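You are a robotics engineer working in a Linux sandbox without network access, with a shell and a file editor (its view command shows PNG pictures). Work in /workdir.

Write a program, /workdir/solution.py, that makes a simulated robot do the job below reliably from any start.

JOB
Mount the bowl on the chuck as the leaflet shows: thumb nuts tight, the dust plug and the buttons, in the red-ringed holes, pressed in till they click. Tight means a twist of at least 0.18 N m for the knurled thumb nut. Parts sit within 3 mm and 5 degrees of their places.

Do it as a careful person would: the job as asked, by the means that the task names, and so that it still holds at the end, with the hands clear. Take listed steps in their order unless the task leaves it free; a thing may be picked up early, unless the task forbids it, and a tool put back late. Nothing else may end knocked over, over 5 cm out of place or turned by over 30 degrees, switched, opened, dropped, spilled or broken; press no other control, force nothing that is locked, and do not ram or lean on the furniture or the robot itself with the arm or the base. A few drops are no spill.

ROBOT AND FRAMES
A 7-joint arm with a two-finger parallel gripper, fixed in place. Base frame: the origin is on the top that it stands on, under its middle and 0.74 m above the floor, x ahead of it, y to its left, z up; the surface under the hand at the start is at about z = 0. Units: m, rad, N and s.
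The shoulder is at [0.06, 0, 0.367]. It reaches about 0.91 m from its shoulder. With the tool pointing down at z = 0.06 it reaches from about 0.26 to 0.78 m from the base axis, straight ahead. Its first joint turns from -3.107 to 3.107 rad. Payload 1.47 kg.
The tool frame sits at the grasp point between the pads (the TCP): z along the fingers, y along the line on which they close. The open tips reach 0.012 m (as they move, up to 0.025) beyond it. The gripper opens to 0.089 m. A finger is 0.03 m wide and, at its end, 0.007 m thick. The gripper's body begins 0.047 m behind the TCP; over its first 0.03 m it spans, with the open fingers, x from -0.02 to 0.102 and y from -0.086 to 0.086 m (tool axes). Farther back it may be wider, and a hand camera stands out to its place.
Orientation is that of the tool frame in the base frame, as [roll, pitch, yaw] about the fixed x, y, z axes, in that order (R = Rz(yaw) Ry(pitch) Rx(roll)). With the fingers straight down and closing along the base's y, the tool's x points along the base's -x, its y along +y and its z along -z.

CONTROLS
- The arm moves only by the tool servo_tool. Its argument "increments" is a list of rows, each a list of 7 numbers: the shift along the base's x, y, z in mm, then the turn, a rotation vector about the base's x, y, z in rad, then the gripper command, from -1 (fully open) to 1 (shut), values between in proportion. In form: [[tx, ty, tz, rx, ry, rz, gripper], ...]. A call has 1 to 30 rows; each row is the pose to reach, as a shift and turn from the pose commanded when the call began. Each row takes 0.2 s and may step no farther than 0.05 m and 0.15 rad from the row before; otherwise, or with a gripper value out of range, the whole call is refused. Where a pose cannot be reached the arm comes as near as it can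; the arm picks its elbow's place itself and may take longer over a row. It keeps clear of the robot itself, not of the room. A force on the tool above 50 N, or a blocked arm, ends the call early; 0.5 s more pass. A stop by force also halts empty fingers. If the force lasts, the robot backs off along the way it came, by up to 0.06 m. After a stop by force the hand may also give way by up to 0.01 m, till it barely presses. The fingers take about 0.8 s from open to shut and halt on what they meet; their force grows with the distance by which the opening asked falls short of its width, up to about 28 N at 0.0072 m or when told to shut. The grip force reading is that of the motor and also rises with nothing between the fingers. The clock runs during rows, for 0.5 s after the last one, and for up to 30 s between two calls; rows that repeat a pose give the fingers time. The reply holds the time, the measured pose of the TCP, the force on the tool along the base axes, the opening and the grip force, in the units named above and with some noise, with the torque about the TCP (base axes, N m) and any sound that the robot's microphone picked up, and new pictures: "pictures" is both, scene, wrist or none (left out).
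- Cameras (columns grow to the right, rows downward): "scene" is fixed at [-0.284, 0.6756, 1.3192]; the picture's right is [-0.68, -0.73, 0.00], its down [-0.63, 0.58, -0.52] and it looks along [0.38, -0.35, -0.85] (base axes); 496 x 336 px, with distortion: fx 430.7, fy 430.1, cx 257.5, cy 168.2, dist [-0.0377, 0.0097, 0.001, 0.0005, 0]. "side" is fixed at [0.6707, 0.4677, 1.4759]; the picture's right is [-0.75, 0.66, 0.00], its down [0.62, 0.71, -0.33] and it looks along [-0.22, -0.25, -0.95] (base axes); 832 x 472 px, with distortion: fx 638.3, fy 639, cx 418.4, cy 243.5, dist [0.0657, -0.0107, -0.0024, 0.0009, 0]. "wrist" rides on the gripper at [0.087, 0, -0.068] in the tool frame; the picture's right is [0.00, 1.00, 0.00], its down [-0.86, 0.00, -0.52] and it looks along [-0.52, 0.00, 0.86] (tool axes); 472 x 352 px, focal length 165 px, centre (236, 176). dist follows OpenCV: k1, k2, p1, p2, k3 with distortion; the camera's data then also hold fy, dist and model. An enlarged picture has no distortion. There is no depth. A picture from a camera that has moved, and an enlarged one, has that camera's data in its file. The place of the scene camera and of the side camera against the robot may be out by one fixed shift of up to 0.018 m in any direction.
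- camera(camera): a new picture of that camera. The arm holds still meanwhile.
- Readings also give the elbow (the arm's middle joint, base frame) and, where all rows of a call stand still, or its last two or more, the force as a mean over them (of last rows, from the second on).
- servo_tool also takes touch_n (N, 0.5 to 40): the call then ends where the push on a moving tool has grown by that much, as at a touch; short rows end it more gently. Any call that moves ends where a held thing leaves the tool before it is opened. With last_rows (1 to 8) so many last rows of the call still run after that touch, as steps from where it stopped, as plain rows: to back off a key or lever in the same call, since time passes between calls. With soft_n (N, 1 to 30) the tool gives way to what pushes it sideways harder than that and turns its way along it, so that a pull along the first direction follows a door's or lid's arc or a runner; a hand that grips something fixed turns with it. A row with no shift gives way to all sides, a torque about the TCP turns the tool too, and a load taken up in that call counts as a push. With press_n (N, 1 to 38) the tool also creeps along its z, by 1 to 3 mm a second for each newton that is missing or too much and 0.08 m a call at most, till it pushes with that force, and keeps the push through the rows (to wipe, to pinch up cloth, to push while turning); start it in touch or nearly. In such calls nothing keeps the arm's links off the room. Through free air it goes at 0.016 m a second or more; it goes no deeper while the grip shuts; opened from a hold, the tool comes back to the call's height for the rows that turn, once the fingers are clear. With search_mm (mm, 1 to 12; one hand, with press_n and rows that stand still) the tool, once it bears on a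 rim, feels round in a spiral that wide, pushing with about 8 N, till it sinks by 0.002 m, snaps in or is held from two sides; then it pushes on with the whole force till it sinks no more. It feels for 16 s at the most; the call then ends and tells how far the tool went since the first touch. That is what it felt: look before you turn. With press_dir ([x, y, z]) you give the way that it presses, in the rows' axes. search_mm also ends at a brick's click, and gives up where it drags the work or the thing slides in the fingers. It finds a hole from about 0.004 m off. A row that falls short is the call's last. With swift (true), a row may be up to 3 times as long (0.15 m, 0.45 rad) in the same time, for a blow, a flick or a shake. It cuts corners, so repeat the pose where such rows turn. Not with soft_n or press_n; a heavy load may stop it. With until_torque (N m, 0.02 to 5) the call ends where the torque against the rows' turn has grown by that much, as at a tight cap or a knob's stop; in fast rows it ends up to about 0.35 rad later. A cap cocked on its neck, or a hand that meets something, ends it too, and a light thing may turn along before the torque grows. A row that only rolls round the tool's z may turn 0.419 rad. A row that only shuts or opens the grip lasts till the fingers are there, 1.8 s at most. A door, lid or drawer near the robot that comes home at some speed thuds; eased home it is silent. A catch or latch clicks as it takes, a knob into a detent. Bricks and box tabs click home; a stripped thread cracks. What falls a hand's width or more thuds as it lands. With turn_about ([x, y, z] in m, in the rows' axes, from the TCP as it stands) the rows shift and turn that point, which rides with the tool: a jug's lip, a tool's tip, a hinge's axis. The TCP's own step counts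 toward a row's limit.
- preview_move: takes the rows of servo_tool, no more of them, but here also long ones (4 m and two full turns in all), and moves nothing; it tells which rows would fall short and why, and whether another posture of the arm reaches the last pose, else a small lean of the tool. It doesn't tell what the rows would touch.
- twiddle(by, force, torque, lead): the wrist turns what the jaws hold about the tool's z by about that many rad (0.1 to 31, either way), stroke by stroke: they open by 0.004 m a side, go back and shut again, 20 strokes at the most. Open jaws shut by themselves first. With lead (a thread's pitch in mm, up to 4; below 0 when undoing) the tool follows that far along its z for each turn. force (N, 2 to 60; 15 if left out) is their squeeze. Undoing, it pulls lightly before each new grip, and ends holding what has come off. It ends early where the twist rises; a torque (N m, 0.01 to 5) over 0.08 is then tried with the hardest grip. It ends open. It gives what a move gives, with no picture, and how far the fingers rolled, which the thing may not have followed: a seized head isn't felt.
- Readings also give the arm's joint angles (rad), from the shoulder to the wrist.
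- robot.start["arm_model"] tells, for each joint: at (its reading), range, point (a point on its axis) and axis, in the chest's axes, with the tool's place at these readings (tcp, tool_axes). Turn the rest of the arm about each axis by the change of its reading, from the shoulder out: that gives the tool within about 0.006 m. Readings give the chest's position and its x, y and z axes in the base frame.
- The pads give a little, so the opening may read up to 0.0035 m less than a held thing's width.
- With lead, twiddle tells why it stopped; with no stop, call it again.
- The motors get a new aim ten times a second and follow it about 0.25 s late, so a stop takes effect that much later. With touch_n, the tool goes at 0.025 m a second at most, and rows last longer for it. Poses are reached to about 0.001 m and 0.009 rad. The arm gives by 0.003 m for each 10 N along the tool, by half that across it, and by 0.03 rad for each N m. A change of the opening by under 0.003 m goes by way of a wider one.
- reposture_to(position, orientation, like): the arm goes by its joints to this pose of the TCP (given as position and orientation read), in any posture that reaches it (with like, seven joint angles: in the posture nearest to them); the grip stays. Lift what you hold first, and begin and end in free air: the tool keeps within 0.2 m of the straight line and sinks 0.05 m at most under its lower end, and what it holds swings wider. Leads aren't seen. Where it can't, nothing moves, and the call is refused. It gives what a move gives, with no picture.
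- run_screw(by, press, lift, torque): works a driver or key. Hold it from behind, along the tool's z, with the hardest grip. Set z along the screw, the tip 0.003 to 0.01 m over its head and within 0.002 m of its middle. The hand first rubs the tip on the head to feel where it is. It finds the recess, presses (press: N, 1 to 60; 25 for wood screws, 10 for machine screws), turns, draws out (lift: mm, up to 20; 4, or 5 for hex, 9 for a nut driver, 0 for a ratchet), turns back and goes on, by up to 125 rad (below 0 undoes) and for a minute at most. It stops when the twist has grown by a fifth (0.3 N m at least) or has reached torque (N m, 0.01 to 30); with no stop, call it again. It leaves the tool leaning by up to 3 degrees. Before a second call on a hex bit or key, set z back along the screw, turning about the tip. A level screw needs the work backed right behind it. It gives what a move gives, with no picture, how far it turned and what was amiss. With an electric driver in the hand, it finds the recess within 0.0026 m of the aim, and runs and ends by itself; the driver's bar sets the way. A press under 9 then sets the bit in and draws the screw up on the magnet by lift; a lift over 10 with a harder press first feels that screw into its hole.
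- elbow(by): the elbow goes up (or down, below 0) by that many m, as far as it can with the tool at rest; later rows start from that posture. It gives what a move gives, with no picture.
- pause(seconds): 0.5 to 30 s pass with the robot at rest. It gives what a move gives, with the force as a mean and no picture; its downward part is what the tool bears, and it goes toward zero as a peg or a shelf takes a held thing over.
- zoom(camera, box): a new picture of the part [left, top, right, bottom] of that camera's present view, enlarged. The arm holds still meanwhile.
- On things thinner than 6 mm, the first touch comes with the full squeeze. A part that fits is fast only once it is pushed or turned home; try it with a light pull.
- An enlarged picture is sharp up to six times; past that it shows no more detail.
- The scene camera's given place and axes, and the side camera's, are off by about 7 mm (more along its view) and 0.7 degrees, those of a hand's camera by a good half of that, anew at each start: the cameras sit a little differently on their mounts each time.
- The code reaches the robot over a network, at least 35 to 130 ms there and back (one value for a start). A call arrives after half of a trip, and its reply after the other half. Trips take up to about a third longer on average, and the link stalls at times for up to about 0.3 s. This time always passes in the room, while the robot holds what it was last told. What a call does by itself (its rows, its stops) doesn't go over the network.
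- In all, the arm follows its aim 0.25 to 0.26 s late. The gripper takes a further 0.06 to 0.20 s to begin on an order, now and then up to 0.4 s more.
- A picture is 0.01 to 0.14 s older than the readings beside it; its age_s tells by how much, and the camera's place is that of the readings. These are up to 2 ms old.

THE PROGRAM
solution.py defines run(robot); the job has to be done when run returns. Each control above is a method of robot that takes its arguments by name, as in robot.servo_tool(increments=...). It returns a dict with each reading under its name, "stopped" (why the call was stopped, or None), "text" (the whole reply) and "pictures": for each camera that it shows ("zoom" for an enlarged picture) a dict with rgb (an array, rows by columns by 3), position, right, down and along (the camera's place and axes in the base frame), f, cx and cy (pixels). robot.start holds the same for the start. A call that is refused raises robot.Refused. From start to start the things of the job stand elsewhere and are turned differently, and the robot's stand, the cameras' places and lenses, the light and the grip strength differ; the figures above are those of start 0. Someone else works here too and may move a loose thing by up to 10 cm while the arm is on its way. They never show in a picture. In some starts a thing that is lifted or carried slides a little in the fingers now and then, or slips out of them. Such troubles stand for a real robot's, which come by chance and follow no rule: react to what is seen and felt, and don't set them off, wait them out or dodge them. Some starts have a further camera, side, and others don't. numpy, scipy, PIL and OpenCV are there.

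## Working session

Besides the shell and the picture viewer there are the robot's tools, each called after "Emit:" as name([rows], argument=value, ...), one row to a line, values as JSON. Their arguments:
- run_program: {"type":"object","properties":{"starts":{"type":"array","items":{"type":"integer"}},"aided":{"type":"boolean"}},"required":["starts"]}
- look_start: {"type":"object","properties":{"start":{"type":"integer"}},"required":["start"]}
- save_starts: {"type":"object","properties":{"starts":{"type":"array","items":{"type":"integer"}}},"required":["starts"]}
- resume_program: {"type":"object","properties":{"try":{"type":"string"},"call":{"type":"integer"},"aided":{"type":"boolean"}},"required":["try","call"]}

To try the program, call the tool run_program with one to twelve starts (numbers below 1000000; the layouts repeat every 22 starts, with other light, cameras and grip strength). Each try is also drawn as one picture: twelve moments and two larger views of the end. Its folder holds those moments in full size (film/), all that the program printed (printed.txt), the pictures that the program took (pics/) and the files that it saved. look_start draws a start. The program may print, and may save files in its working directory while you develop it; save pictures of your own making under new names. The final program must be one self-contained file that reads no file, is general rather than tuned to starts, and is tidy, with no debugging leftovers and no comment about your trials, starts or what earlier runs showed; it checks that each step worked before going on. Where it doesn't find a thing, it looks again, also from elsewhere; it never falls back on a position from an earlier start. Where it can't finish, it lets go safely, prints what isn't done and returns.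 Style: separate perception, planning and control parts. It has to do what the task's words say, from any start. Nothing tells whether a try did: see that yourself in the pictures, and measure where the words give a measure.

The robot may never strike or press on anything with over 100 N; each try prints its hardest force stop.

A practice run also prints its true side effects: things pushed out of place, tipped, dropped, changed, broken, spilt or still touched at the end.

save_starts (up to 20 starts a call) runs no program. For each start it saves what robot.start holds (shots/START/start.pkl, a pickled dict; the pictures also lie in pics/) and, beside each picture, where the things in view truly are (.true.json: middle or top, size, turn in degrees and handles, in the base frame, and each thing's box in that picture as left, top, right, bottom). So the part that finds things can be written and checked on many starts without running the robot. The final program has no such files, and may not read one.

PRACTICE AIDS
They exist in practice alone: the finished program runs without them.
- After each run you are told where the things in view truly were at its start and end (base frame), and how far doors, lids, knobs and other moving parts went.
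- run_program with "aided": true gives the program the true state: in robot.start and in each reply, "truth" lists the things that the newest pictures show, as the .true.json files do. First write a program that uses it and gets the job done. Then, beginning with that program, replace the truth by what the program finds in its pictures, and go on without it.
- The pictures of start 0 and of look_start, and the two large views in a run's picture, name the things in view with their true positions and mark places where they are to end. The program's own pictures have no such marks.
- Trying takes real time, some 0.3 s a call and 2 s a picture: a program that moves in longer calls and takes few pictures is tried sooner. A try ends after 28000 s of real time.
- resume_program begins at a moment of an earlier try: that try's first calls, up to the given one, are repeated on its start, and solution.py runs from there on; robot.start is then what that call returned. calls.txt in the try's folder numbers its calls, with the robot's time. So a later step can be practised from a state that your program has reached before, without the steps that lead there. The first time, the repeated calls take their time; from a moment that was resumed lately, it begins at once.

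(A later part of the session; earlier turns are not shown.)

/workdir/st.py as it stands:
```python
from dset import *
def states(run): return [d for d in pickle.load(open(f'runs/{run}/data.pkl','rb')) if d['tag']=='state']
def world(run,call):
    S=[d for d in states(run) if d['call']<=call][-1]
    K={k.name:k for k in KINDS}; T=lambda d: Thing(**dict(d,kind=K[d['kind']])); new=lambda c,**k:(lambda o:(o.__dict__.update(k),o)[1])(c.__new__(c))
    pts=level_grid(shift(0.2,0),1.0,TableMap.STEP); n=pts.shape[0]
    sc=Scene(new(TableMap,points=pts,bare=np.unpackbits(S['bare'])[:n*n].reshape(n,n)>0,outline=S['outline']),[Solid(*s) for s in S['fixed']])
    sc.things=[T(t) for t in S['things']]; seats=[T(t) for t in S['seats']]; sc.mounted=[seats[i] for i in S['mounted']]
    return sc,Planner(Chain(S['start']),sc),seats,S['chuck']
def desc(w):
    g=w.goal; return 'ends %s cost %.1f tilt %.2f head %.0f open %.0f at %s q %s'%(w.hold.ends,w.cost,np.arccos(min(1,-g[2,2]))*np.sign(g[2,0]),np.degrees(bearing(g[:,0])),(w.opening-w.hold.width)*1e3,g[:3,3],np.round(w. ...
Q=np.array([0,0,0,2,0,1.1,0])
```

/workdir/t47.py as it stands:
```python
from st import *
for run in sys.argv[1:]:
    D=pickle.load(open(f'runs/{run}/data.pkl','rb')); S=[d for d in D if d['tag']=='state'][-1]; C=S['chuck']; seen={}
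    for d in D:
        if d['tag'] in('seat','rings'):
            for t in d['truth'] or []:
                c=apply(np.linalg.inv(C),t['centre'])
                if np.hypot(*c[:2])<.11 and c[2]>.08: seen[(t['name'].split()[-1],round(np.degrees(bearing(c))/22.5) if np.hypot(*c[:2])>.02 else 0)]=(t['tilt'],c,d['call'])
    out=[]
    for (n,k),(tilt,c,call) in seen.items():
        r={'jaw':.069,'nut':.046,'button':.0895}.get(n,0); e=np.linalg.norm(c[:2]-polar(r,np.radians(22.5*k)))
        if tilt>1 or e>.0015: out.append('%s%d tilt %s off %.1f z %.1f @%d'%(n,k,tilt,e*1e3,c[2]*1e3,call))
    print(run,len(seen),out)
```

Emit:
run_program(starts=[45,60,48,49,51,52,54,61,62,63,46,50], aided=true)

```text
start 45: the program ran to its end; ended at 1934 s after 784 calls; force stops 0; side effects: none; picture: runs/042_start45/film.png
truly, at the start (base frame, m): bowl jaw middle [0.224, 0.166, 0.005], turned 123.0 degrees; bowl jaw middle [0.333, 0.393, 0.005], turned -84.0 degrees; bowl jaw middle [0.438, 0.159, 0.005], turned -71.0 degrees; bowl jaw middle [0.486, 0.36, 0.005], turned -1.0 degrees; upturned cherry bowl middle [0.433, -0.341, 0.035], turned -98.0 degrees; red dust plug middle [0.399, -0.202, 0.02], turned -26.0 degrees; knurled thumb nut middle [0.624, -0.31, 0.009], turned -10.0 degrees; rubber button middle [0.458, -0.15, 0.015], turned -125.0 degrees; rubber button middle [0.087, -0.511, 0.015], turned -81.0 degrees; knurled thumb nut middle [0.464, -0.015, 0.009], turned 164.0 degrees; rubber button middle [0.075, -0.324, 0.015], turned 10.0 degrees; rubber button middle [0.305, -0.333, 0.015], turned 102.0 degrees; knurled thumb nut middle [0.355, -0.567, 0.009], turned -19.0 degrees; rubber button middle [0.506, -0.207, 0.015],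 turned -59.0 degrees; rubber button middle [0.552, -0.283, 0.015], turned 148.0 degrees; knurled thumb nut middle [0.582, -0.212, 0.009], turned 21.0 degrees
truly, at the end (base frame, m): bowl jaw middle [0.33, -0.011, 0.093], turned 0.0 degrees; bowl jaw middle [0.33, -0.149, 0.093], turned -180.0 degrees; bowl jaw middle [0.399, -0.081, 0.093], turned -92.0 degrees; bowl jaw middle [0.261, -0.08, 0.093], turned 91.0 degrees; upturned cherry bowl middle [0.329, -0.08, 0.133], turned -140.0 degrees; red dust plug middle [0.33, -0.08, 0.088], turned -11.0 degrees; knurled thumb nut middle [0.33, -0.034, 0.107], turned 51.0 degrees; rubber button middle [0.365, -0.162, 0.104], turned -108.0 degrees; rubber button middle [0.296, -0.163, 0.104], turned 9.0 degrees; knurled thumb nut middle [0.33, -0.126, 0.107], turned 112.0 degrees; rubber button middle [0.247, -0.046, 0.104], turned 85.0 degrees; rubber button middle [0.413, -0.048, 0.104], turned -123.0 degrees; knurled thumb nut middle [0.284, -0.08, 0.107], turned 94.0 degrees; rubber button middle [0.411, -0.116, 0.104], turned -58.0 degrees; rubber button middle [0.296, 0.002, 0.104], turned 28.0 degrees; knurled thumb nut middle [0.376, -0.08, 0.107], turned -58.0 degrees
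[58] setback: the button is not in the fingers button upright [ 0.3492 -0.2161]
[94] setback: what was taken for a button is none button upright [ 0.4597 -0.1441]
[757] setback: the bowl is not in the fingers bowl upright [ 0.4325 -0.341 ]
[783] done
calls 784 real 2361s cpu 115s

start 60: the program ran to its end; ended at 1781 s after 706 calls; force stops 0; side effects: none; picture: runs/042_start60/film.png
truly, at the start (base frame, m): bowl jaw middle [0.242, 0.182, 0.005], turned -12.0 degrees; bowl jaw middle [0.14, 0.374, 0.005], turned -126.0 degrees; bowl jaw middle [0.41, 0.165, 0.005], turned 80.0 degrees; bowl jaw middle [0.39, 0.377, 0.005], turned -68.0 degrees; upturned cherry bowl middle [0.38, -0.331, 0.035], turned -4.0 degrees; red dust plug middle [0.5, -0.066, 0.02], turned -2.0 degrees; knurled thumb nut middle [0.068, -0.262, 0.009], turned -47.0 degrees; rubber button middle [0.262, -0.188, 0.015], turned 98.0 degrees; rubber button middle [0.283, -0.493, 0.015], turned -29.0 degrees; knurled thumb nut middle [0.509, -0.127, 0.009], turned 134.0 degrees; rubber button middle [0.003, -0.363, 0.015], turned 82.0 degrees; rubber button middle [0.222, -0.54, 0.015], turned -15.0 degrees; knurled thumb nut middle [0.575, -0.305, 0.009], turned -112.0 degrees; rubber button middle [0.082, -0.448, 0.015], turned 143.0 degrees; knurled thumb nut middle [0.421, 0.034, 0.009], turned -165.0 degrees; rubber button middle [0.011, -0.303, 0.015], turned 4.0 degrees
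truly, at the end (base frame, m): bowl jaw middle [0.349, -0.03, 0.093], turned -90.0 degrees; bowl jaw middle [0.279, -0.099, 0.093], turned 179.0 degrees; bowl jaw middle [0.28, 0.039, 0.093], turned 0.0 degrees; bowl jaw middle [0.211, -0.031, 0.093], turned 91.0 degrees; upturned cherry bowl middle [0.28, -0.03, 0.133], turned -138.0 degrees; red dust plug middle [0.28, -0.03, 0.088], turned 148.0 degrees; rubber button middle [0.362, -0.064, 0.104], turned -172.0 degrees; rubber button middle [0.198, 0.003, 0.104], turned -119.0 degrees; knurled thumb nut middle [0.326, -0.03, 0.107], turned 83.0 degrees; rubber button middle [0.314, 0.052, 0.104], turned 172.0 degrees; rubber button middle [0.245, -0.111, 0.104], turned -165.0 degrees; knurled thumb nut middle [0.234, -0.03, 0.107], turned -118.0 degrees; rubber button middle [0.246, 0.052, 0.104], turned -112.0 degrees; rubber button middle [0.313, -0.112, 0.104], turned 13.0 degrees; knurled thumb nut middle [0.28, -0.076, 0.107], turned -169.0 degrees; rubber button middle [0.362, 0.004, 0.104], turned 139.0 degrees
[698] done
calls 699 real 2185s cpu 88s

start 48: the program ran to its end; ended at 1729 s after 768 calls; force stops 0; side effects: none; picture: runs/042_start48/film.png
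truly, at the start (base frame, m): bowl jaw middle [0.189, 0.222, 0.005], turned -91.0 degrees; bowl jaw middle [0.079, 0.43, 0.005], turned -43.0 degrees; bowl jaw middle [0.406, 0.259, 0.005], turned -137.0 degrees; bowl jaw middle [0.362, 0.437, 0.005], turned -91.0 degrees; upturned cherry bowl middle [0.42, -0.27, 0.035], turned -90.0 degrees; red dust plug middle [0.2, -0.414, 0.02], turned 121.0 degrees; knurled thumb nut middle [0.639, -0.235, 0.009], turned 152.0 degrees; rubber button middle [0.354, -0.128, 0.015], turned -177.0 degrees; rubber button middle [0.052, -0.25, 0.015], turned 88.0 degrees; knurled thumb nut middle [0.493, -0.026, 0.009], turned -97.0 degrees; rubber button middle [0.358, -0.083, 0.015], turned 32.0 degrees; knurled thumb nut middle [0.493, 0.036, 0.009], turned 50.0 degrees; rubber button middle [0.267, -0.403, 0.015], turned 90.0 degrees; rubber button middle [0.439, -0.024, 0.009], turned 40.0 degrees; knurled thumb nut middle [0.53, 0.144, 0.009], turned -64.0 degrees; rubber button middle [0.423, -0.081, 0.015], turned -8.0 degrees
truly, at the end (base frame, m): bowl jaw middle [0.33, 0.139, 0.093], turned 0.0 degrees; bowl jaw middle [0.329, 0.001, 0.093], turned 179.0 degrees; bowl jaw middle [0.399, 0.07, 0.093], turned -90.0 degrees; bowl jaw middle [0.261, 0.069, 0.093], turned 91.0 degrees; upturned cherry bowl middle [0.33, 0.07, 0.133], turned 30.0 degrees; red dust plug middle [0.33, 0.07, 0.088], turned 136.0 degrees; knurled thumb nut middle [0.33, 0.024, 0.107], turned -168.0 degrees; rubber button middle [0.296, 0.152, 0.104], turned -147.0 degrees; rubber button middle [0.248, 0.035, 0.104], turned -168.0 degrees; knurled thumb nut middle [0.33, 0.116, 0.107], turned -42.0 degrees; rubber button middle [0.363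, -0.013, 0.104], turned 52.0 degrees; rubber button middle [0.412, 0.104, 0.104], turned 137.0 degrees; knurled thumb nut middle [0.376, 0.07, 0.107], turned 44.0 degrees; rubber button middle [0.295, -0.011, 0.104], turned 150.0 degrees; rubber button middle [0.412, 0.036, 0.104], turned 144.0 degrees; knurled thumb nut middle [0.284, 0.07, 0.107], turned 37.0 degrees
[55] setback: what was taken for a thumb nut is none thumb nut upright [0.2171 0.1701]
[102] setback: what was taken for a thumb nut is none thumb nut upright [0.1926 0.2413]
[110] setback: what was taken for a thumb nut is none thumb nut upright [0.1538 0.2314]
[412] setback: the thumb nut is not where it was thumb nut upright [0.3245 0.4407]
[766] done
calls 767 real 2136s cpu 109s

start 49: the program ran to its end; ended at 1684 s after 707 calls; force stops 0; side effects: none; picture: runs/042_start49/film.png
truly, at the start (base frame, m): bowl jaw middle [0.241, 0.138, 0.005], turned -11.0 degrees; bowl jaw middle [0.096, 0.382, 0.005], turned 169.0 degrees; bowl jaw middle [0.453, 0.144, 0.005], turned 58.0 degrees; bowl jaw middle [0.382, 0.377, 0.005], turned -66.0 degrees; upturned cherry bowl middle [0.42, -0.37, 0.035], turned -90.0 degrees; red dust plug middle [0.108, -0.404, 0.02], turned -78.0 degrees; knurled thumb nut middle [0.507, -0.137, 0.009], turned -44.0 degrees; rubber button middle [0.486, -0.206, 0.015], turned 3.0 degrees; rubber button middle [0.229, -0.529, 0.015], turned -92.0 degrees; knurled thumb nut middle [0.372, -0.489, 0.009], turned -119.0 degrees; rubber button middle [0.5, -0.078, 0.015], turned -50.0 degrees; rubber button middle [0.436, -0.191, 0.015], turned -9.0 degrees; knurled thumb nut middle [0.455, -0.145, 0.009], turned -116.0 degrees; rubber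 button middle [0.312, -0.306, 0.009], turned -78.0 degrees; rubber button middle [0.277, -0.162, 0.009], turned -7.0 degrees; knurled thumb nut middle [0.554, -0.192, 0.009], turned -63.0 degrees
truly, at the end (base frame, m): bowl jaw middle [0.399, -0.03, 0.093], turned -90.0 degrees; bowl jaw middle [0.33, -0.099, 0.093], turned -180.0 degrees; bowl jaw middle [0.33, 0.039, 0.093], turned 0.0 degrees; bowl jaw middle [0.261, -0.03, 0.093], turned 90.0 degrees; upturned cherry bowl middle [0.33, -0.03, 0.133], turned -44.0 degrees; red dust plug middle [0.33, -0.03, 0.088], turned -48.0 degrees; knurled thumb nut middle [0.33, 0.016, 0.107], turned 90.0 degrees; rubber button middle [0.296, 0.052, 0.104], turned 32.0 degrees; rubber button middle [0.364, -0.112, 0.104], turned -47.0 degrees; knurled thumb nut middle [0.33, -0.076, 0.107], turned 104.0 degrees; rubber button middle [0.412, 0.004, 0.104], turned -35.0 degrees; rubber button middle [0.365, 0.052, 0.104], turned 37.0 degrees; knurled thumb nut middle [0.376, -0.03, 0.107], turned -74.0 degrees; rubber button middle [0.248, 0.004, 0.104], turned 4.0 degrees; rubber button middle [0.412, -0.064, 0.104], turned -137.0 degrees; knurled thumb nut middle [0.284, -0.03, 0.107], turned 169.0 degrees
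[705] done
calls 706 real 2186s cpu 95s

start 51: the program ran to its end; ended at 1948 s after 794 calls; force stops 0; side effects: none; picture: runs/042_start51/film.png
truly, at the start (base frame, m): bowl jaw middle [0.178, 0.312, 0.005], turned 28.0 degrees; bowl jaw middle [0.158, 0.497, 0.005], turned 158.0 degrees; bowl jaw middle [0.365, 0.357, 0.005], turned -1.0 degrees; bowl jaw middle [0.456, 0.553, 0.005], turned -98.0 degrees; upturned cherry bowl middle [0.564, -0.326, 0.035], turned -117.0 degrees; red dust plug middle [0.216, -0.064, 0.013], turned 153.0 degrees; knurled thumb nut middle [0.451, 0.174, 0.009], turned 9.0 degrees; rubber button middle [0.065, -0.313, 0.015], turned 77.0 degrees; rubber button middle [0.396, -0.277, 0.015], turned 81.0 degrees; knurled thumb nut middle [0.465, -0.07, 0.009], turned 25.0 degrees; rubber button middle [0.435, -0.183, 0.015], turned -145.0 degrees; rubber button middle [0.213, -0.008, 0.015], turned -137.0 degrees; knurled thumb nut middle [0.387, 0.226, 0.009], turned -91.0 degrees; rubber button middle [0.36, -0.113, 0.015], turned 164.0 degrees; knurled thumb nut middle [0.548, 0.015, 0.009], turned 83.0 degrees; rubber button middle [0.351, -0.267, 0.015], turned 71.0 degrees
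truly, at the end (base frame, m): bowl jaw middle [0.399, 0.07, 0.093], turned -91.0 degrees; bowl jaw middle [0.329, 0.001, 0.093], turned 178.0 degrees; bowl jaw middle [0.329, 0.139, 0.093], turned 1.0 degrees; bowl jaw middle [0.261, 0.07, 0.093], turned 90.0 degrees; upturned cherry bowl middle [0.33, 0.069, 0.133], turned -72.0 degrees; red dust plug middle [0.33, 0.07, 0.088], turned 120.0 degrees; knurled thumb nut middle [0.33, 0.024, 0.107], turned 62.0 degrees; rubber button middle [0.294, -0.012, 0.104], turned 167.0 degrees; rubber button middle [0.295, 0.151, 0.104], turned -173.0 degrees; knurled thumb nut middle [0.376, 0.07, 0.107], turned 36.0 degrees; rubber button middle [0.413, 0.103, 0.104], turned -105.0 degrees; rubber button middle [0.362, -0.013, 0.104], turned 6.0 degrees; knurled thumb nut middle [0.284, 0.07, 0.107], turned -26.0 degrees; rubber button middle [0.248, 0.104, 0.104], turned 57.0 degrees; rubber button middle [0.412, 0.035, 0.104], turned -166.0 degrees; knurled thumb nut middle [0.33, 0.116, 0.107], turned 158.0 degrees
[259] setback: the jaw cannot be brought over its seat jaw upright [0.1573 0.497 ]
[335] setback: the fingers did not close on the thumb nut as they should thumb nut upright [0.3881 0.2253]
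[638] setback: the button is not where it was button upright [ 0.1273 -0.231 ]
[790] done
calls 791 real 2378s cpu 104s

start 52: the program ran to its end; ended at 2060 s after 741 calls; force stops 0; side effects: none; picture: runs/042_start52/film.png
truly, at the start (base frame, m): bowl jaw middle [0.282, 0.154, 0.005], turned 19.0 degrees; bowl jaw middle [0.211, 0.422, 0.005], turned 143.0 degrees; bowl jaw middle [0.473, 0.136, 0.005], turned -77.0 degrees; bowl jaw middle [0.42, 0.34, 0.005], turned 102.0 degrees; upturned cherry bowl middle [0.47, -0.488, 0.035], turned -46.0 degrees; red dust plug middle [0.226, -0.549, 0.02], turned -68.0 degrees; knurled thumb nut middle [0.479, -0.138, 0.009], turned -122.0 degrees; rubber button middle [0.254, -0.234, 0.015], turned 76.0 degrees; rubber button middle [0.35, -0.221, 0.015], turned 165.0 degrees; knurled thumb nut middle [0.329, -0.47, 0.009], turned 172.0 degrees; rubber button middle [0.595, -0.225, 0.015], turned -78.0 degrees; rubber button middle [0.105, -0.192, 0.015], turned -33.0 degrees; knurled thumb nut middle [0.637, -0.28, 0.009], turned 170.0 degrees; rubber button middle [0.589, -0.333, 0.015], turned 156.0 degrees; rubber button middle [0.062, -0.447, 0.015], turned 16.0 degrees; knurled thumb nut middle [0.55, -0.085, 0.009], turned 11.0 degrees
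truly, at the end (base frame, m): bowl jaw middle [0.399, -0.079, 0.093], turned -88.0 degrees; bowl jaw middle [0.33, -0.149, 0.093], turned -180.0 degrees; bowl jaw middle [0.33, -0.011, 0.093], turned 0.0 degrees; bowl jaw middle [0.261, -0.08, 0.093], turned 90.0 degrees; upturned cherry bowl middle [0.33, -0.08, 0.133], turned -1.0 degrees; red dust plug middle [0.33, -0.08, 0.088], turned -53.0 degrees; knurled thumb nut middle [0.376, -0.08, 0.107], turned -157.0 degrees; rubber button middle [0.411, -0.045, 0.104], turned -28.0 degrees; rubber button middle [0.413, -0.113, 0.104], turned -133.0 degrees; knurled thumb nut middle [0.33, -0.126, 0.107], turned 21.0 degrees; rubber button middle [0.296, 0.002, 0.104], turned 148.0 degrees; rubber button middle [0.364, 0.002, 0.104], turned 28.0 degrees; knurled thumb nut middle [0.284, -0.08, 0.107], turned 59.0 degrees; rubber button middle [0.247, -0.046, 0.104], turned 82.0 degrees; rubber button middle [0.364, -0.162, 0.104], turned 77.0 degrees; knurled thumb nut middle [0.33, -0.034, 0.107], turned 50.0 degrees
[106] setback: the button is not where it was button upright [ 0.0935 -0.1884]
[737] done
calls 738 real 2525s cpu 102s

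start 54: the program ran to its end; ended at 2088 s after 837 calls; force stops 0; side effects: none; picture: runs/042_start54/film.png
truly, at the start (base frame, m): bowl jaw middle [0.009, 0.29, 0.005], turned 91.0 degrees; bowl jaw middle [-0.239, 0.184, 0.005], turned -49.0 degrees; bowl jaw middle [0.001, 0.48, 0.005], turned 84.0 degrees; bowl jaw middle [-0.238, 0.437, 0.005], turned 54.0 degrees; upturned cherry bowl middle [0.532, 0.506, 0.035], turned 179.0 degrees; red dust plug middle [0.427, 0.059, 0.02], turned 57.0 degrees; knurled thumb nut middle [0.38, 0.409, 0.009], turned 80.0 degrees; rubber button middle [0.488, 0.087, 0.015], turned -162.0 degrees; rubber button middle [0.353, 0.452, 0.015], turned -163.0 degrees; knurled thumb nut middle [0.285, 0.53, 0.009], turned 161.0 degrees; rubber button middle [0.598, 0.155, 0.015], turned -55.0 degrees; rubber button middle [0.39, 0.308, 0.015], turned -110.0 degrees; knurled thumb nut middle [0.348, 0.611, 0.009], turned 128.0 degrees; rubber button middle [0.5, 0.352, 0.015], turned -48.0 degrees; rubber button middle [0.334, 0.527, 0.015], turned -11.0 degrees; knurled thumb nut middle [0.319, 0.467, 0.009], turned -76.0 degrees
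truly, at the end (base frame, m): bowl jaw middle [0.299, 0.33, 0.093], turned -90.0 degrees; bowl jaw middle [0.23, 0.261, 0.093], turned -180.0 degrees; bowl jaw middle [0.229, 0.399, 0.093], turned 2.0 degrees; bowl jaw middle [0.161, 0.33, 0.093], turned 90.0 degrees; upturned cherry bowl middle [0.23, 0.33, 0.133], turned -151.0 degrees; red dust plug middle [0.23, 0.33, 0.088], turned 116.0 degrees; knurled thumb nut middle [0.276, 0.33, 0.107], turned 61.0 degrees; rubber button middle [0.196, 0.247, 0.104], turned -102.0 degrees; rubber button middle [0.263, 0.413, 0.104], turned -130.0 degrees; knurled thumb nut middle [0.23, 0.376, 0.107], turned -112.0 degrees; rubber button middle [0.265, 0.248, 0.104], turned 5.0 degrees; rubber button middle [0.312, 0.364, 0.104], turned 108.0 degrees; knurled thumb nut middle [0.184, 0.33, 0.107], turned 63.0 degrees; rubber button middle [0.148, 0.364, 0.104], turned -18.0 degrees; rubber button middle [0.194, 0.412, 0.104], turned 19.0 degrees; knurled thumb nut middle [0.23, 0.284, 0.107], turned -3.0 degrees
[177] setback: the jaw cannot be reached jaw upright [0.0205 0.6237]
[262] setback: the fingers could not get round the thumb nut thumb nut upright [0.3195 0.4674]
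[365] setback: the thumb nut cannot be looked at thumb nut upright [-0.1873  0.1566]
[834] done
calls 835 real 2624s cpu 211s

start 61: the program ran to its end; ended at 1732 s after 693 calls; force stops 0; side effects: none; picture: runs/042_start61/film.png
truly, at the start (base frame, m): bowl jaw middle [0.244, 0.136, 0.005], turned -18.0 degrees; bowl jaw middle [0.197, 0.408, 0.005], turned -51.0 degrees; bowl jaw middle [0.433, 0.171, 0.005], turned -33.0 degrees; bowl jaw middle [0.446, 0.419, 0.005], turned 7.0 degrees; upturned cherry bowl middle [0.499, -0.358, 0.035], turned -90.0 degrees; red dust plug middle [0.065, -0.252, 0.02], turned 21.0 degrees; knurled thumb nut middle [0.514, -0.051, 0.009], turned -9.0 degrees; rubber button middle [0.254, -0.142, 0.015], turned 19.0 degrees; rubber button middle [0.172, -0.318, 0.015], turned -76.0 degrees; knurled thumb nut middle [0.441, -0.153, 0.009], turned 175.0 degrees; rubber button middle [0.101, -0.389, 0.015], turned -38.0 degrees; rubber button middle [0.472, -0.106, 0.015], turned 66.0 degrees; knurled thumb nut middle [0.502, 0.024, 0.009], turned 30.0 degrees; rubber button middle [0.564, -0.254, 0.015], turned 94.0 degrees; rubber button middle [0.414, -0.233, 0.015], turned 167.0 degrees; knurled thumb nut middle [0.342, -0.414, 0.009], turned 96.0 degrees
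truly, at the end (base frame, m): bowl jaw middle [0.33, -0.099, 0.093], turned 180.0 degrees; bowl jaw middle [0.33, 0.039, 0.093], turned 0.0 degrees; bowl jaw middle [0.399, -0.03, 0.093], turned -90.0 degrees; bowl jaw middle [0.261, -0.03, 0.093], turned 90.0 degrees; upturned cherry bowl middle [0.33, -0.03, 0.133], turned -134.0 degrees; red dust plug middle [0.33, -0.03, 0.088], turned 96.0 degrees; knurled thumb nut middle [0.33, 0.016, 0.107], turned -93.0 degrees; rubber button middle [0.248, -0.064, 0.104], turned 51.0 degrees; rubber button middle [0.364, 0.052, 0.104], turned 89.0 degrees; knurled thumb nut middle [0.33, -0.076, 0.107], turned 21.0 degrees; rubber button middle [0.296, 0.052, 0.104], turned 52.0 degrees; rubber button middle [0.296, -0.112, 0.104], turned 51.0 degrees; knurled thumb nut middle [0.376, -0.03, 0.107], turned -16.0 degrees; rubber button middle [0.412, 0.004, 0.104], turned 124.0 degrees; rubber button middle [0.412, -0.064, 0.104], turned -179.0 degrees; rubber button middle [0.248, 0.004, 0.104], turned 173.0 degrees
[692] done
calls 693 real 2188s cpu 91s

start 62: the program ran to its end; ended at 1660 s after 684 calls; force stops 1, the hardest at 50 N; side effects: none; picture: runs/042_start62/film.png
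truly, at the start (base frame, m): bowl jaw middle [0.21, 0.119, 0.005], turned 32.0 degrees; bowl jaw middle [0.112, 0.35, 0.005], turned 124.0 degrees; bowl jaw middle [0.392, 0.137, 0.005], turned 92.0 degrees; bowl jaw middle [0.323, 0.385, 0.005], turned 149.0 degrees; upturned cherry bowl middle [0.473, -0.505, 0.035], turned 79.0 degrees; red dust plug middle [0.411, -0.308, 0.02], turned -148.0 degrees; knurled thumb nut middle [0.456, -0.119, 0.009], turned -70.0 degrees; rubber button middle [0.065, -0.482, 0.015], turned 118.0 degrees; rubber button middle [0.059, -0.243, 0.015], turned 101.0 degrees; knurled thumb nut middle [0.563, -0.274, 0.009], turned -38.0 degrees; rubber button middle [0.461, -0.329, 0.015], turned -143.0 degrees; rubber button middle [0.368, -0.356, 0.015], turned 30.0 degrees; knurled thumb nut middle [0.494, -0.244, 0.009], turned -126.0 degrees; rubber button middle [0.264, -0.602, 0.015], turned -147.0 degrees; rubber button middle [0.276, -0.358, 0.015], turned -143.0 degrees; knurled thumb nut middle [0.321, -0.228, 0.009], turned 10.0 degrees
truly, at the end (base frame, m): bowl jaw middle [0.349, -0.08, 0.093], turned -90.0 degrees; bowl jaw middle [0.211, -0.08, 0.093], turned 91.0 degrees; bowl jaw middle [0.281, -0.011, 0.093], turned -1.0 degrees; bowl jaw middle [0.28, -0.149, 0.093], turned -179.0 degrees; upturned cherry bowl middle [0.28, -0.081, 0.133], turned -41.0 degrees; red dust plug middle [0.28, -0.08, 0.088], turned 77.0 degrees; knurled thumb nut middle [0.326, -0.08, 0.107], turned -59.0 degrees; rubber button middle [0.198, -0.115, 0.104], turned 163.0 degrees; rubber button middle [0.315, 0.002, 0.104], turned -169.0 degrees; knurled thumb nut middle [0.28, -0.126, 0.107], turned 154.0 degrees; rubber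 button middle [0.197, -0.046, 0.104], turned 82.0 degrees; rubber button middle [0.247, 0.003, 0.104], turned 75.0 degrees; knurled thumb nut middle [0.234, -0.08, 0.107], turned -54.0 degrees; rubber button middle [0.314, -0.162, 0.104], turned -117.0 degrees; rubber button middle [0.362, -0.046, 0.104], turned -99.0 degrees; rubber button middle [0.362, -0.114, 0.104], turned -146.0 degrees
[69] setback: the fingers did not close on the thumb nut as they should thumb nut upright [ 0.3213 -0.2279]
[90] setback: what was taken for a thumb nut is none thumb nut upright [0.3519 0.1102]
[453] setback: the button is not where it was button upright [ 0.0492 -0.2484]
[678] done
calls 679 real 2119s cpu 92s

start 63: the program ran to its end; ended at 1821 s after 660 calls; force stops 0; side effects: none; picture: runs/042_start63/film.png
truly, at the start (base frame, m): bowl jaw middle [0.187, 0.26, 0.005], turned -117.0 degrees; bowl jaw middle [0.137, 0.5, 0.005], turned -179.0 degrees; bowl jaw middle [0.445, 0.307, 0.005], turned -50.0 degrees; bowl jaw middle [0.371, 0.528, 0.005], turned 25.0 degrees; upturned cherry bowl middle [0.533, -0.243, 0.035], turned 36.0 degrees; red dust plug middle [0.503, -0.092, 0.02], turned 173.0 degrees; knurled thumb nut middle [0.356, -0.12, 0.009], turned -172.0 degrees; rubber button middle [0.446, -0.099, 0.015], turned -41.0 degrees; rubber button middle [0.151, -0.293, 0.015], turned -141.0 degrees; knurled thumb nut middle [0.526, 0.091, 0.009], turned -122.0 degrees; rubber button middle [0.353, -0.315, 0.015], turned -48.0 degrees; rubber button middle [0.121, -0.395, 0.015], turned -15.0 degrees; knurled thumb nut middle [0.541, 0.036, 0.009], turned 95.0 degrees; rubber button middle [0.348, -0.273, 0.015], turned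 -171.0 degrees; rubber button middle [0.081, -0.28, 0.015], turned 145.0 degrees; knurled thumb nut middle [0.326, -0.231, 0.009], turned 170.0 degrees
truly, at the end (base frame, m): bowl jaw middle [0.399, 0.07, 0.093], turned -90.0 degrees; bowl jaw middle [0.331, 0.001, 0.093], turned -179.0 degrees; bowl jaw middle [0.33, 0.139, 0.093], turned -1.0 degrees; bowl jaw middle [0.261, 0.07, 0.093], turned 90.0 degrees; upturned cherry bowl middle [0.33, 0.07, 0.133], turned 80.0 degrees; red dust plug middle [0.33, 0.07, 0.088], turned -157.0 degrees; knurled thumb nut middle [0.376, 0.07, 0.107], turned -89.0 degrees; rubber button middle [0.412, 0.104, 0.104], turned -11.0 degrees; rubber button middle [0.248, 0.036, 0.104], turned -51.0 degrees; knurled thumb nut middle [0.33, 0.116, 0.107], turned -102.0 degrees; rubber button middle [0.248, 0.104, 0.104], turned 27.0 degrees; rubber button middle [0.365, -0.012, 0.104], turned 74.0 degrees; knurled thumb nut middle [0.284, 0.07, 0.107], turned 13.0 degrees; rubber button middle [0.297, 0.153, 0.104], turned -81.0 degrees; rubber button middle [0.297, -0.013, 0.104], turned -124.0 degrees; knurled thumb nut middle [0.33, 0.024, 0.107], turned 122.0 degrees
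[659] done
calls 660 real 2343s cpu 91s

start 46: the program ran to its end; ended at 2572 s after 1092 calls; force stops 0; side effects: none; picture: runs/042_start46/film.png
truly, at the start (base frame, m): bowl jaw middle [0.227, 0.09, 0.005], turned -21.0 degrees; bowl jaw middle [0.212, 0.271, 0.005], turned -150.0 degrees; bowl jaw middle [0.389, 0.083, 0.005], turned -92.0 degrees; bowl jaw middle [0.401, 0.313, 0.005], turned -177.0 degrees; upturned cherry bowl middle [0.388, -0.52, 0.035], turned -85.0 degrees; red dust plug middle [0.385, -0.272, 0.02], turned 43.0 degrees; knurled thumb nut middle [0.42, -0.085, 0.009], turned 160.0 degrees; rubber button middle [0.258, -0.465, 0.015], turned -7.0 degrees; rubber button middle [0.188, -0.327, 0.015], turned 140.0 degrees; knurled thumb nut middle [0.457, -0.374, 0.009], turned -151.0 degrees; rubber button middle [0.375, -0.337, 0.015], turned -109.0 degrees; rubber button middle [0.215, -0.659, 0.015], turned -75.0 degrees; knurled thumb nut middle [0.521, -0.356, 0.009], turned 76.0 degrees; rubber button middle [0.374, -0.404, 0.015], turned -78.0 degrees; rubber button middle [0.026, -0.457, 0.015], turned 10.0 degrees; knurled thumb nut middle [0.583, -0.424, 0.009], turned 139.0 degrees
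truly, at the end (base frame, m): bowl jaw middle [0.349, -0.18, 0.093], turned -89.0 degrees; bowl jaw middle [0.211, -0.18, 0.093], turned 90.0 degrees; bowl jaw middle [0.28, -0.111, 0.093], turned 0.0 degrees; bowl jaw middle [0.28, -0.249, 0.093], turned -179.0 degrees; upturned cherry bowl middle [0.281, -0.18, 0.133], turned -85.0 degrees; red dust plug middle [0.28, -0.18, 0.088], turned 57.0 degrees; knurled thumb nut middle [0.326, -0.18, 0.107], turned -96.0 degrees; rubber button middle [0.246, -0.098, 0.104], turned 143.0 degrees; rubber button middle [0.315, -0.262, 0.104], turned 10.0 degrees; knurled thumb nut middle [0.28, -0.226, 0.107], turned 88.0 degrees; rubber button middle [0.363, -0.213, 0.104], turned -94.0 degrees; rubber button middle [0.246, -0.263, 0.104], turned -60.0 degrees; knurled thumb nut middle [0.28, -0.134, 0.107], turned -141.0 degrees; rubber button middle [0.361, -0.145, 0.104], turned -46.0 degrees; rubber button middle [0.198, -0.146, 0.104], turned 55.0 degrees; knurled thumb nut middle [0.234, -0.18, 0.107], turned 161.0 degrees
[213] setback: the fingers did not close on the jaw as they should jaw upright [0.4016 0.3127]
[321] setback: the thumb nut is not on its stud thumb nut upright [ 0.4567 -0.3737]
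[470] setback: the thumb nut is not in the fingers thumb nut upright [ 0.2739 -0.151 ]
[626] setback: the fingers could not get round the button button inverted [ 0.1883 -0.3272]
[681] setback: the button is not in the fingers button upright [ 0.2751 -0.381 ]
[941] setback: the button is not where it was button upright [ 0.7237 -0.5454]
[1083] done
calls 1084 real 3736s cpu 788s

start 50: the program ran to its end; ended at 1917 s after 828 calls; force stops 0; side effects: none; picture: runs/042_start50/film.png
truly, at the start (base frame, m): bowl jaw middle [0.158, 0.303, 0.005], turned 38.0 degrees; bowl jaw middle [0.185, 0.538, 0.005], turned -18.0 degrees; bowl jaw middle [0.39, 0.382, 0.005], turned 176.0 degrees; bowl jaw middle [0.381, 0.571, 0.005], turned -55.0 degrees; upturned cherry bowl middle [0.407, -0.17, 0.035], turned -88.0 degrees; red dust plug middle [0.511, 0.261, 0.02], turned -161.0 degrees; knurled thumb nut middle [0.151, 0.033, 0.009], turned -172.0 degrees; rubber button middle [0.074, -0.26, 0.015], turned 128.0 degrees; rubber button middle [0.534, -0.003, 0.015], turned -70.0 degrees; knurled thumb nut middle [0.459, 0.234, 0.009], turned 21.0 degrees; rubber button middle [0.346, -0.028, 0.015], turned -131.0 degrees; rubber button middle [0.311, -0.297, 0.015], turned 89.0 degrees; knurled thumb nut middle [0.417, 0.051, 0.009], turned -71.0 degrees; rubber button middle [0.358, -0.312, 0.015], turned 6.0 degrees; rubber button middle [0.533, -0.183, 0.015], turned -18.0 degrees; knurled thumb nut middle [0.643, 0.022, 0.009], turned -48.0 degrees
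truly, at the end (base frame, m): bowl jaw middle [0.399, 0.17, 0.093], turned -90.0 degrees; bowl jaw middle [0.331, 0.239, 0.093], turned -1.0 degrees; bowl jaw middle [0.331, 0.101, 0.093], turned -179.0 degrees; bowl jaw middle [0.261, 0.17, 0.093], turned 90.0 degrees; upturned cherry bowl middle [0.331, 0.17, 0.133], turned -39.0 degrees; red dust plug middle [0.33, 0.17, 0.088], turned -145.0 degrees; knurled thumb nut middle [0.284, 0.17, 0.107], turned 139.0 degrees; rubber button middle [0.248, 0.136, 0.104], turned -112.0 degrees; rubber button middle [0.365, 0.088, 0.104], turned -55.0 degrees; knurled thumb nut middle [0.376, 0.17, 0.107], turned -98.0 degrees; rubber button middle [0.297, 0.087, 0.104], turned -133.0 degrees; rubber button middle [0.297, 0.252, 0.104], turned -165.0 degrees; knurled thumb nut middle [0.33, 0.216, 0.107], turned -146.0 degrees; rubber button middle [0.248, 0.204, 0.104], turned 51.0 degrees; rubber button middle [0.413, 0.204, 0.104], turned 27.0 degrees; knurled thumb nut middle [0.33, 0.124, 0.107], turned 102.0 degrees
[799] setback: the bowl is not in the fingers bowl upright [ 0.4067 -0.1701]
[826] done
calls 827 real 2356s cpu 118s
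```

```bash
cd /workdir; python t47.py $(cd runs; ls -d 042_*) 2>&1 | cut -c1-250; for r in runs/042_*; do echo -n "$r: "; grep "top excess" $r/log.txt | awk '{printf "%s%s ", $3, ($NF>33?"!":"")}'; echo -n " clicks "; grep -c "heard.*\(click\|snap\)" $r/log.txt; done; grep -n -i "50 N\|above\|blocked" runs/042_start62/log.txt | cut -c1-260
```

```text
042_start45 16 ['button-1 tilt 0 off 2.3 z 104.0 @783', 'button1 tilt 0 off 1.9 z 104.0 @783']
042_start46 16 ['button1 tilt 0 off 2.0 z 104.0 @1083']
042_start48 17 ['button-5 tilt 0 off 1.9 z 104.0 @766']
042_start49 16 ['button7 tilt 2 off 0.8 z 104.0 @705']
042_start50 16 []
042_start51 17 ['button5 tilt 0 off 1.7 z 104.0 @790', 'button-5 tilt 0 off 2.0 z 104.0 @790', 'button-3 tilt 0 off 2.3 z 104.0 @790']
042_start52 16 ['button1 tilt 0 off 1.8 z 104.0 @737']
042_start54 16 ['button5 tilt 0 off 1.6 z 104.0 @834']
042_start60 17 ['button-5 tilt 0 off 2.1 z 104.0 @698', 'button-3 tilt 0 off 1.7 z 104.0 @698']
042_start61 16 []
042_start62 16 []
042_start63 16 []
runs/042_start45: 0.0 0.1 0.1 0.1 0.1 0.1 -0.2 0.2 0.0 0.0 0.1 0.1 0.0  clicks 9
runs/042_start46: -0.1 0.0 0.0 -3.2 -0.1 0.1 -0.1 0.0 0.0 -0.1 0.1 0.0 0.0 0.1 0.0  clicks 9
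runs/042_start48: 0.2 0.1 0.2 -0.1 -0.1 0.1 0.0 -0.1 -0.1 0.0 0.1 0.0 0.2  clicks 9
runs/042_start49: 0.3 -0.1 0.1 0.1 -0.1 0.1 -0.1 -0.1 0.1 0.0 -0.1 -0.3 -0.2  clicks 9
runs/042_start50: 0.1 0.1 0.1 0.0 0.0 0.1 -0.1 0.1 0.0 0.2 -0.1 -0.1 -0.1  clicks 9
runs/042_start51: 0.1 0.1 0.1 -0.1 0.1 0.0 0.0 0.0 0.0 0.0 0.0 0.0 -0.2  clicks 9
runs/042_start52: 0.0 -0.1 -0.1 0.0 0.0 0.1 -0.2 0.0 0.2 0.0 -0.1 -0.1 -0.1  clicks 9
runs/042_start54: 0.2 -0.2 0.0 0.0 0.0 0.0 -0.1 -0.2 0.1 0.0 0.1 0.2 0.0  clicks 9
runs/042_start60: 0.0 0.2 -0.1 0.0 0.0 -0.1 0.0 0.0 0.1 0.1 -0.1 0.0 0.0  clicks 9
runs/042_start61: 0.2 -0.1 -0.1 -0.2 0.0 0.0 -0.2 -0.1 0.2 -0.1 0.0 -0.1 -0.2  clicks 9
runs/042_start62: 0.1 0.1 -0.1 -0.2 0.0 0.0 0.0 0.1 0.0 -0.2 0.0 -0.1 0.1  clicks 9
runs/042_start63: 0.0 -0.1 0.0 0.0 0.0 0.1 0.0 0.0 0.1 0.1 0.0 -0.1 0.0  clicks 9
182:155 221s servo_tool (5, [0.0, 0.0, 0.0], 1.0, {'press_n': 12, 'press_dir': [0, 0, -1], 'search_mm': 4}) -> [0.317, -0.0801, 0.1169] F [-2.15, 0.05, 6.17] M [-0.01, 0.08, -0.02] w 29.9 g28 stopped in row 5: the force on the tool passed its limit at 50 N (th
```

```bash
cd /workdir && grep -h "twiddle" runs/042_*/log.txt | sed 's/.*g[0-9]* //' | sed 's/{.*//' | sed 's/[0-9.]\+ rad//' | sort | uniq -c | sort -rn | head -20; grep -h -o "'heard': [^}]*" runs/042_*/log.txt | sort | uniq -c | sort -rn | head; ls runs/042_start62
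```

```text
    110  
     47 the twist at the wrist rose to the torque asked for 
      2 
      1 it turns too hard, or the strokes slip, at about 0.23 N m 
    108 'heard': 'snap'
      2 'heard': 'thud'
calls.txt
data.pkl
film
film.png
log.txt
pics
printed.txt
solution.py
```

```bash
cd /workdir && sed -n 172,192p runs/042_start62/log.txt | cut -c1-250; grep -h "insert jaw" runs/042_*/log.txt | awk '{print $3,$5}' | sort | uniq -c;  grep -h "insert button" runs/042_*/log.txt | awk '{print $3,$5}' | sort | uniq -c; grep -h "insert thumb" runs/042_*/log.txt | awk '{print $4,$6}' | sort | uniq -c
```

```text
== fit jaw upright [ 0.3488 -0.08  ]
147 zoom [ 52.  44. 410. 310.] None
REFUSED reposture_to it found no way there; nothing moved
148 207s reposture_to [ 0.33 -0.   -0.28  2.71 -1.89 -0.29  0.39] -> [0.3669, 0.1535, 0.1677] F [0.1, -0.6, -1.3] M [-0.09, 0.02, 0.0] w 29.9 g27  
149 208s reposture_to [ 0.09 -0.18 -0.14  2.84 -1.15 -0.05  0.07] -> [0.4363, 0.0671, 0.2023] F [0.4, -0.4, -2.5] M [-0.08, 0.09, 0.03] w 29.9 g28  
150 211s reposture_to [-0.41 -0.54  0.14  3.09  0.31  0.42 -0.55] -> [0.3172, -0.0797, 0.1759] F [0.4, -0.2, -2.9] M [0.0, 0.09, -0.01] w 29.9 g28  
   way: ends seated cost 3.1 tilt 0.20 open 16 goal [ 0.3175 -0.0797  0.1184]
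152 zoom [ 52.  44. 410. 310.] None
153 213s servo_tool (6, [0.0, -0.0, -27.5], 1.0, {'touch_n': 4}) -> [0.3176, -0.0799, 0.1482] F [0.2, 0.3, -1.8] M [0.01, 0.1, 0.0] w 29.9 g28  
154 219s servo_tool (30, [0.0, 0.0, -29.1], 1.0, {'touch_n': 3}) -> [0.3175, -0.0799, 0.1247] F [0.0, 0.8, -2.1] M [0.0, 0.11, 0.0] w 29.9 g29 stopped in row 27: the force on the tool changed by as much as was asked; t 
155 221s servo_tool (5, [0.0, 0.0, 0.0], 1.0, {'press_n': 12, 'press_dir': [0, 0, -1], 'search_mm': 4}) -> [0.317, -0.0801, 0.1169] F [-2.15, 0.05, 6.17] M [-0.01, 0.08, -0.02] w 29.9 g28 stopped in row 5: the force on the tool passed its limit at 50
   insert jaw True calls 3 off [-0.5 -0.4 -1.5]
156 222s servo_tool (1, [0.0, 0.0, 0.0], -0.03, {}) -> [0.3173, -0.0802, 0.1169] F [0.24, -0.07, -0.26] M [-0.02, -0.02, 0.03] w 45.6 g0  
157 224s servo_tool (7, [0.0, 0.0, 53.9], -0.03, {}) -> [0.3164, -0.0802, 0.1709] F [0.1, 0.8, -0.2] M [-0.02, 0.01, 0.01] w 45.9 g0  
158 226s reposture_to [-0.51 -0.48 -0.    2.83  0.    0.8  -1.35] -> [0.3079, -0.1403, 0.2203] F [-0.5, 0.3, -0.5] M [0.0, 0.04, 0.0] w 45.9 g0  
159 228s servo_tool (1, [0.0, 0.0, 0.0], -1.0, {}) -> [0.3081, -0.1403, 0.2202] F [0.13, -0.18, -0.28] M [-0.01, -0.04, 0.02] w 88.4 g0  
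160 zoom [151.  23. 314. 145.] None
   rings [array([-0.8, -0.1]), array([-0.5, -0.2])]
== mount jaw
== inspect jaw upright [0.3924 0.1367]
161 230s reposture_to [ 0.19 -0.21 -0.    2.79  0.    0.56 -1.06] -> [0.3686, 0.0611, 0.1687] F [-0.1, 1.3, 0.0] M [0.01, 0.0, -0.01] w 88.5 g0  
     48 True 3
     45 True 3
     51 True 4
     49 True 2
```

```bash
cd /workdir && grep -n "thud\|setback\|^== \(search\|mount\|fit\)\|slid" runs/042_start46/log.txt | cut -c1-170 | head -70; grep -l thud runs/042_*/log.txt
```

```text
100:== mount dust plug
120:== fit dust plug upright [ 0.2801 -0.1801]
135:== mount jaw
155:== fit jaw upright [ 0.3491 -0.1802]
170:== mount jaw
190:== fit jaw upright [ 0.2801 -0.1111]
192:   slid jaw [-1.1  0.   0.5] pitch 0.8
206:== mount jaw
226:== fit jaw upright [ 0.2111 -0.18  ]
242:== mount jaw
263:!! setback: the fingers did not close on the jaw as they should jaw upright [0.4016 0.3127]
265:== search jaw
287:== fit jaw upright [ 0.28   -0.2491]
302:== mount thumb nut
323:== fit thumb nut upright [ 0.3261 -0.1801]
346:== mount thumb nut
367:== fit thumb nut upright [ 0.2801 -0.1341]
397:!! setback: the thumb nut is not on its stud thumb nut upright [ 0.4567 -0.3737]
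398:== search thumb nut
586:470 951s reposture_to [ 0.63  0.2  -0.    2.56 -0.01  0.13  0.01] -> [0.4185, 0.2601, 0.1352] F [-0.4, 0.8, 0.2] M [-0.03, -0.01, 0.03] w 0.0 g22 the held thing left 
587:!! setback: the thumb nut is not in the fingers thumb nut upright [ 0.2739 -0.151 ]
588:== search thumb nut
613:== fit thumb nut upright [ 0.2801 -0.1341]
633:== mount thumb nut
653:== fit thumb nut upright [ 0.2341 -0.1801]
676:== mount thumb nut
729:== fit thumb nut upright [ 0.28   -0.2261]
765:== mount button
785:!! setback: the fingers could not get round the button button inverted [ 0.1883 -0.3272]
811:== fit button upright [ 0.3624 -0.2136]
827:== mount button
848:== fit button upright [ 0.3612 -0.1454]
850:681 1901s reposture_to [-0.45 -0.19  0.    2.71  0.    0.62  0.33] -> [0.3615, -0.1456, 0.184] F [0.8, -0.1, 0.7] M [-0.02, 0.01, 0.0] w 0.0 g22 the held thing left t
851:!! setback: the button is not in the fingers button upright [ 0.2751 -0.381 ]
852:== search button
878:== fit button upright [ 0.3612 -0.1454]
894:== mount button
985:== fit button upright [ 0.3147 -0.0987]
1001:== mount button
1023:== fit button upright [ 0.2465 -0.0982]
1039:== mount button
1061:== fit button upright [ 0.1986 -0.1462]
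1079:== mount button
1101:== fit button upright [ 0.1981 -0.2144]
1118:== mount button
1139:== fit button upright [ 0.2463 -0.2634]
1156:== mount button
1161:!! setback: the button is not where it was button upright [ 0.7237 -0.5454]
1282:== fit button upright [ 0.3145 -0.2623]
1298:== mount bowl
1318:== fit bowl upright [ 0.2801 -0.1801]
runs/042_start46/log.txt
```

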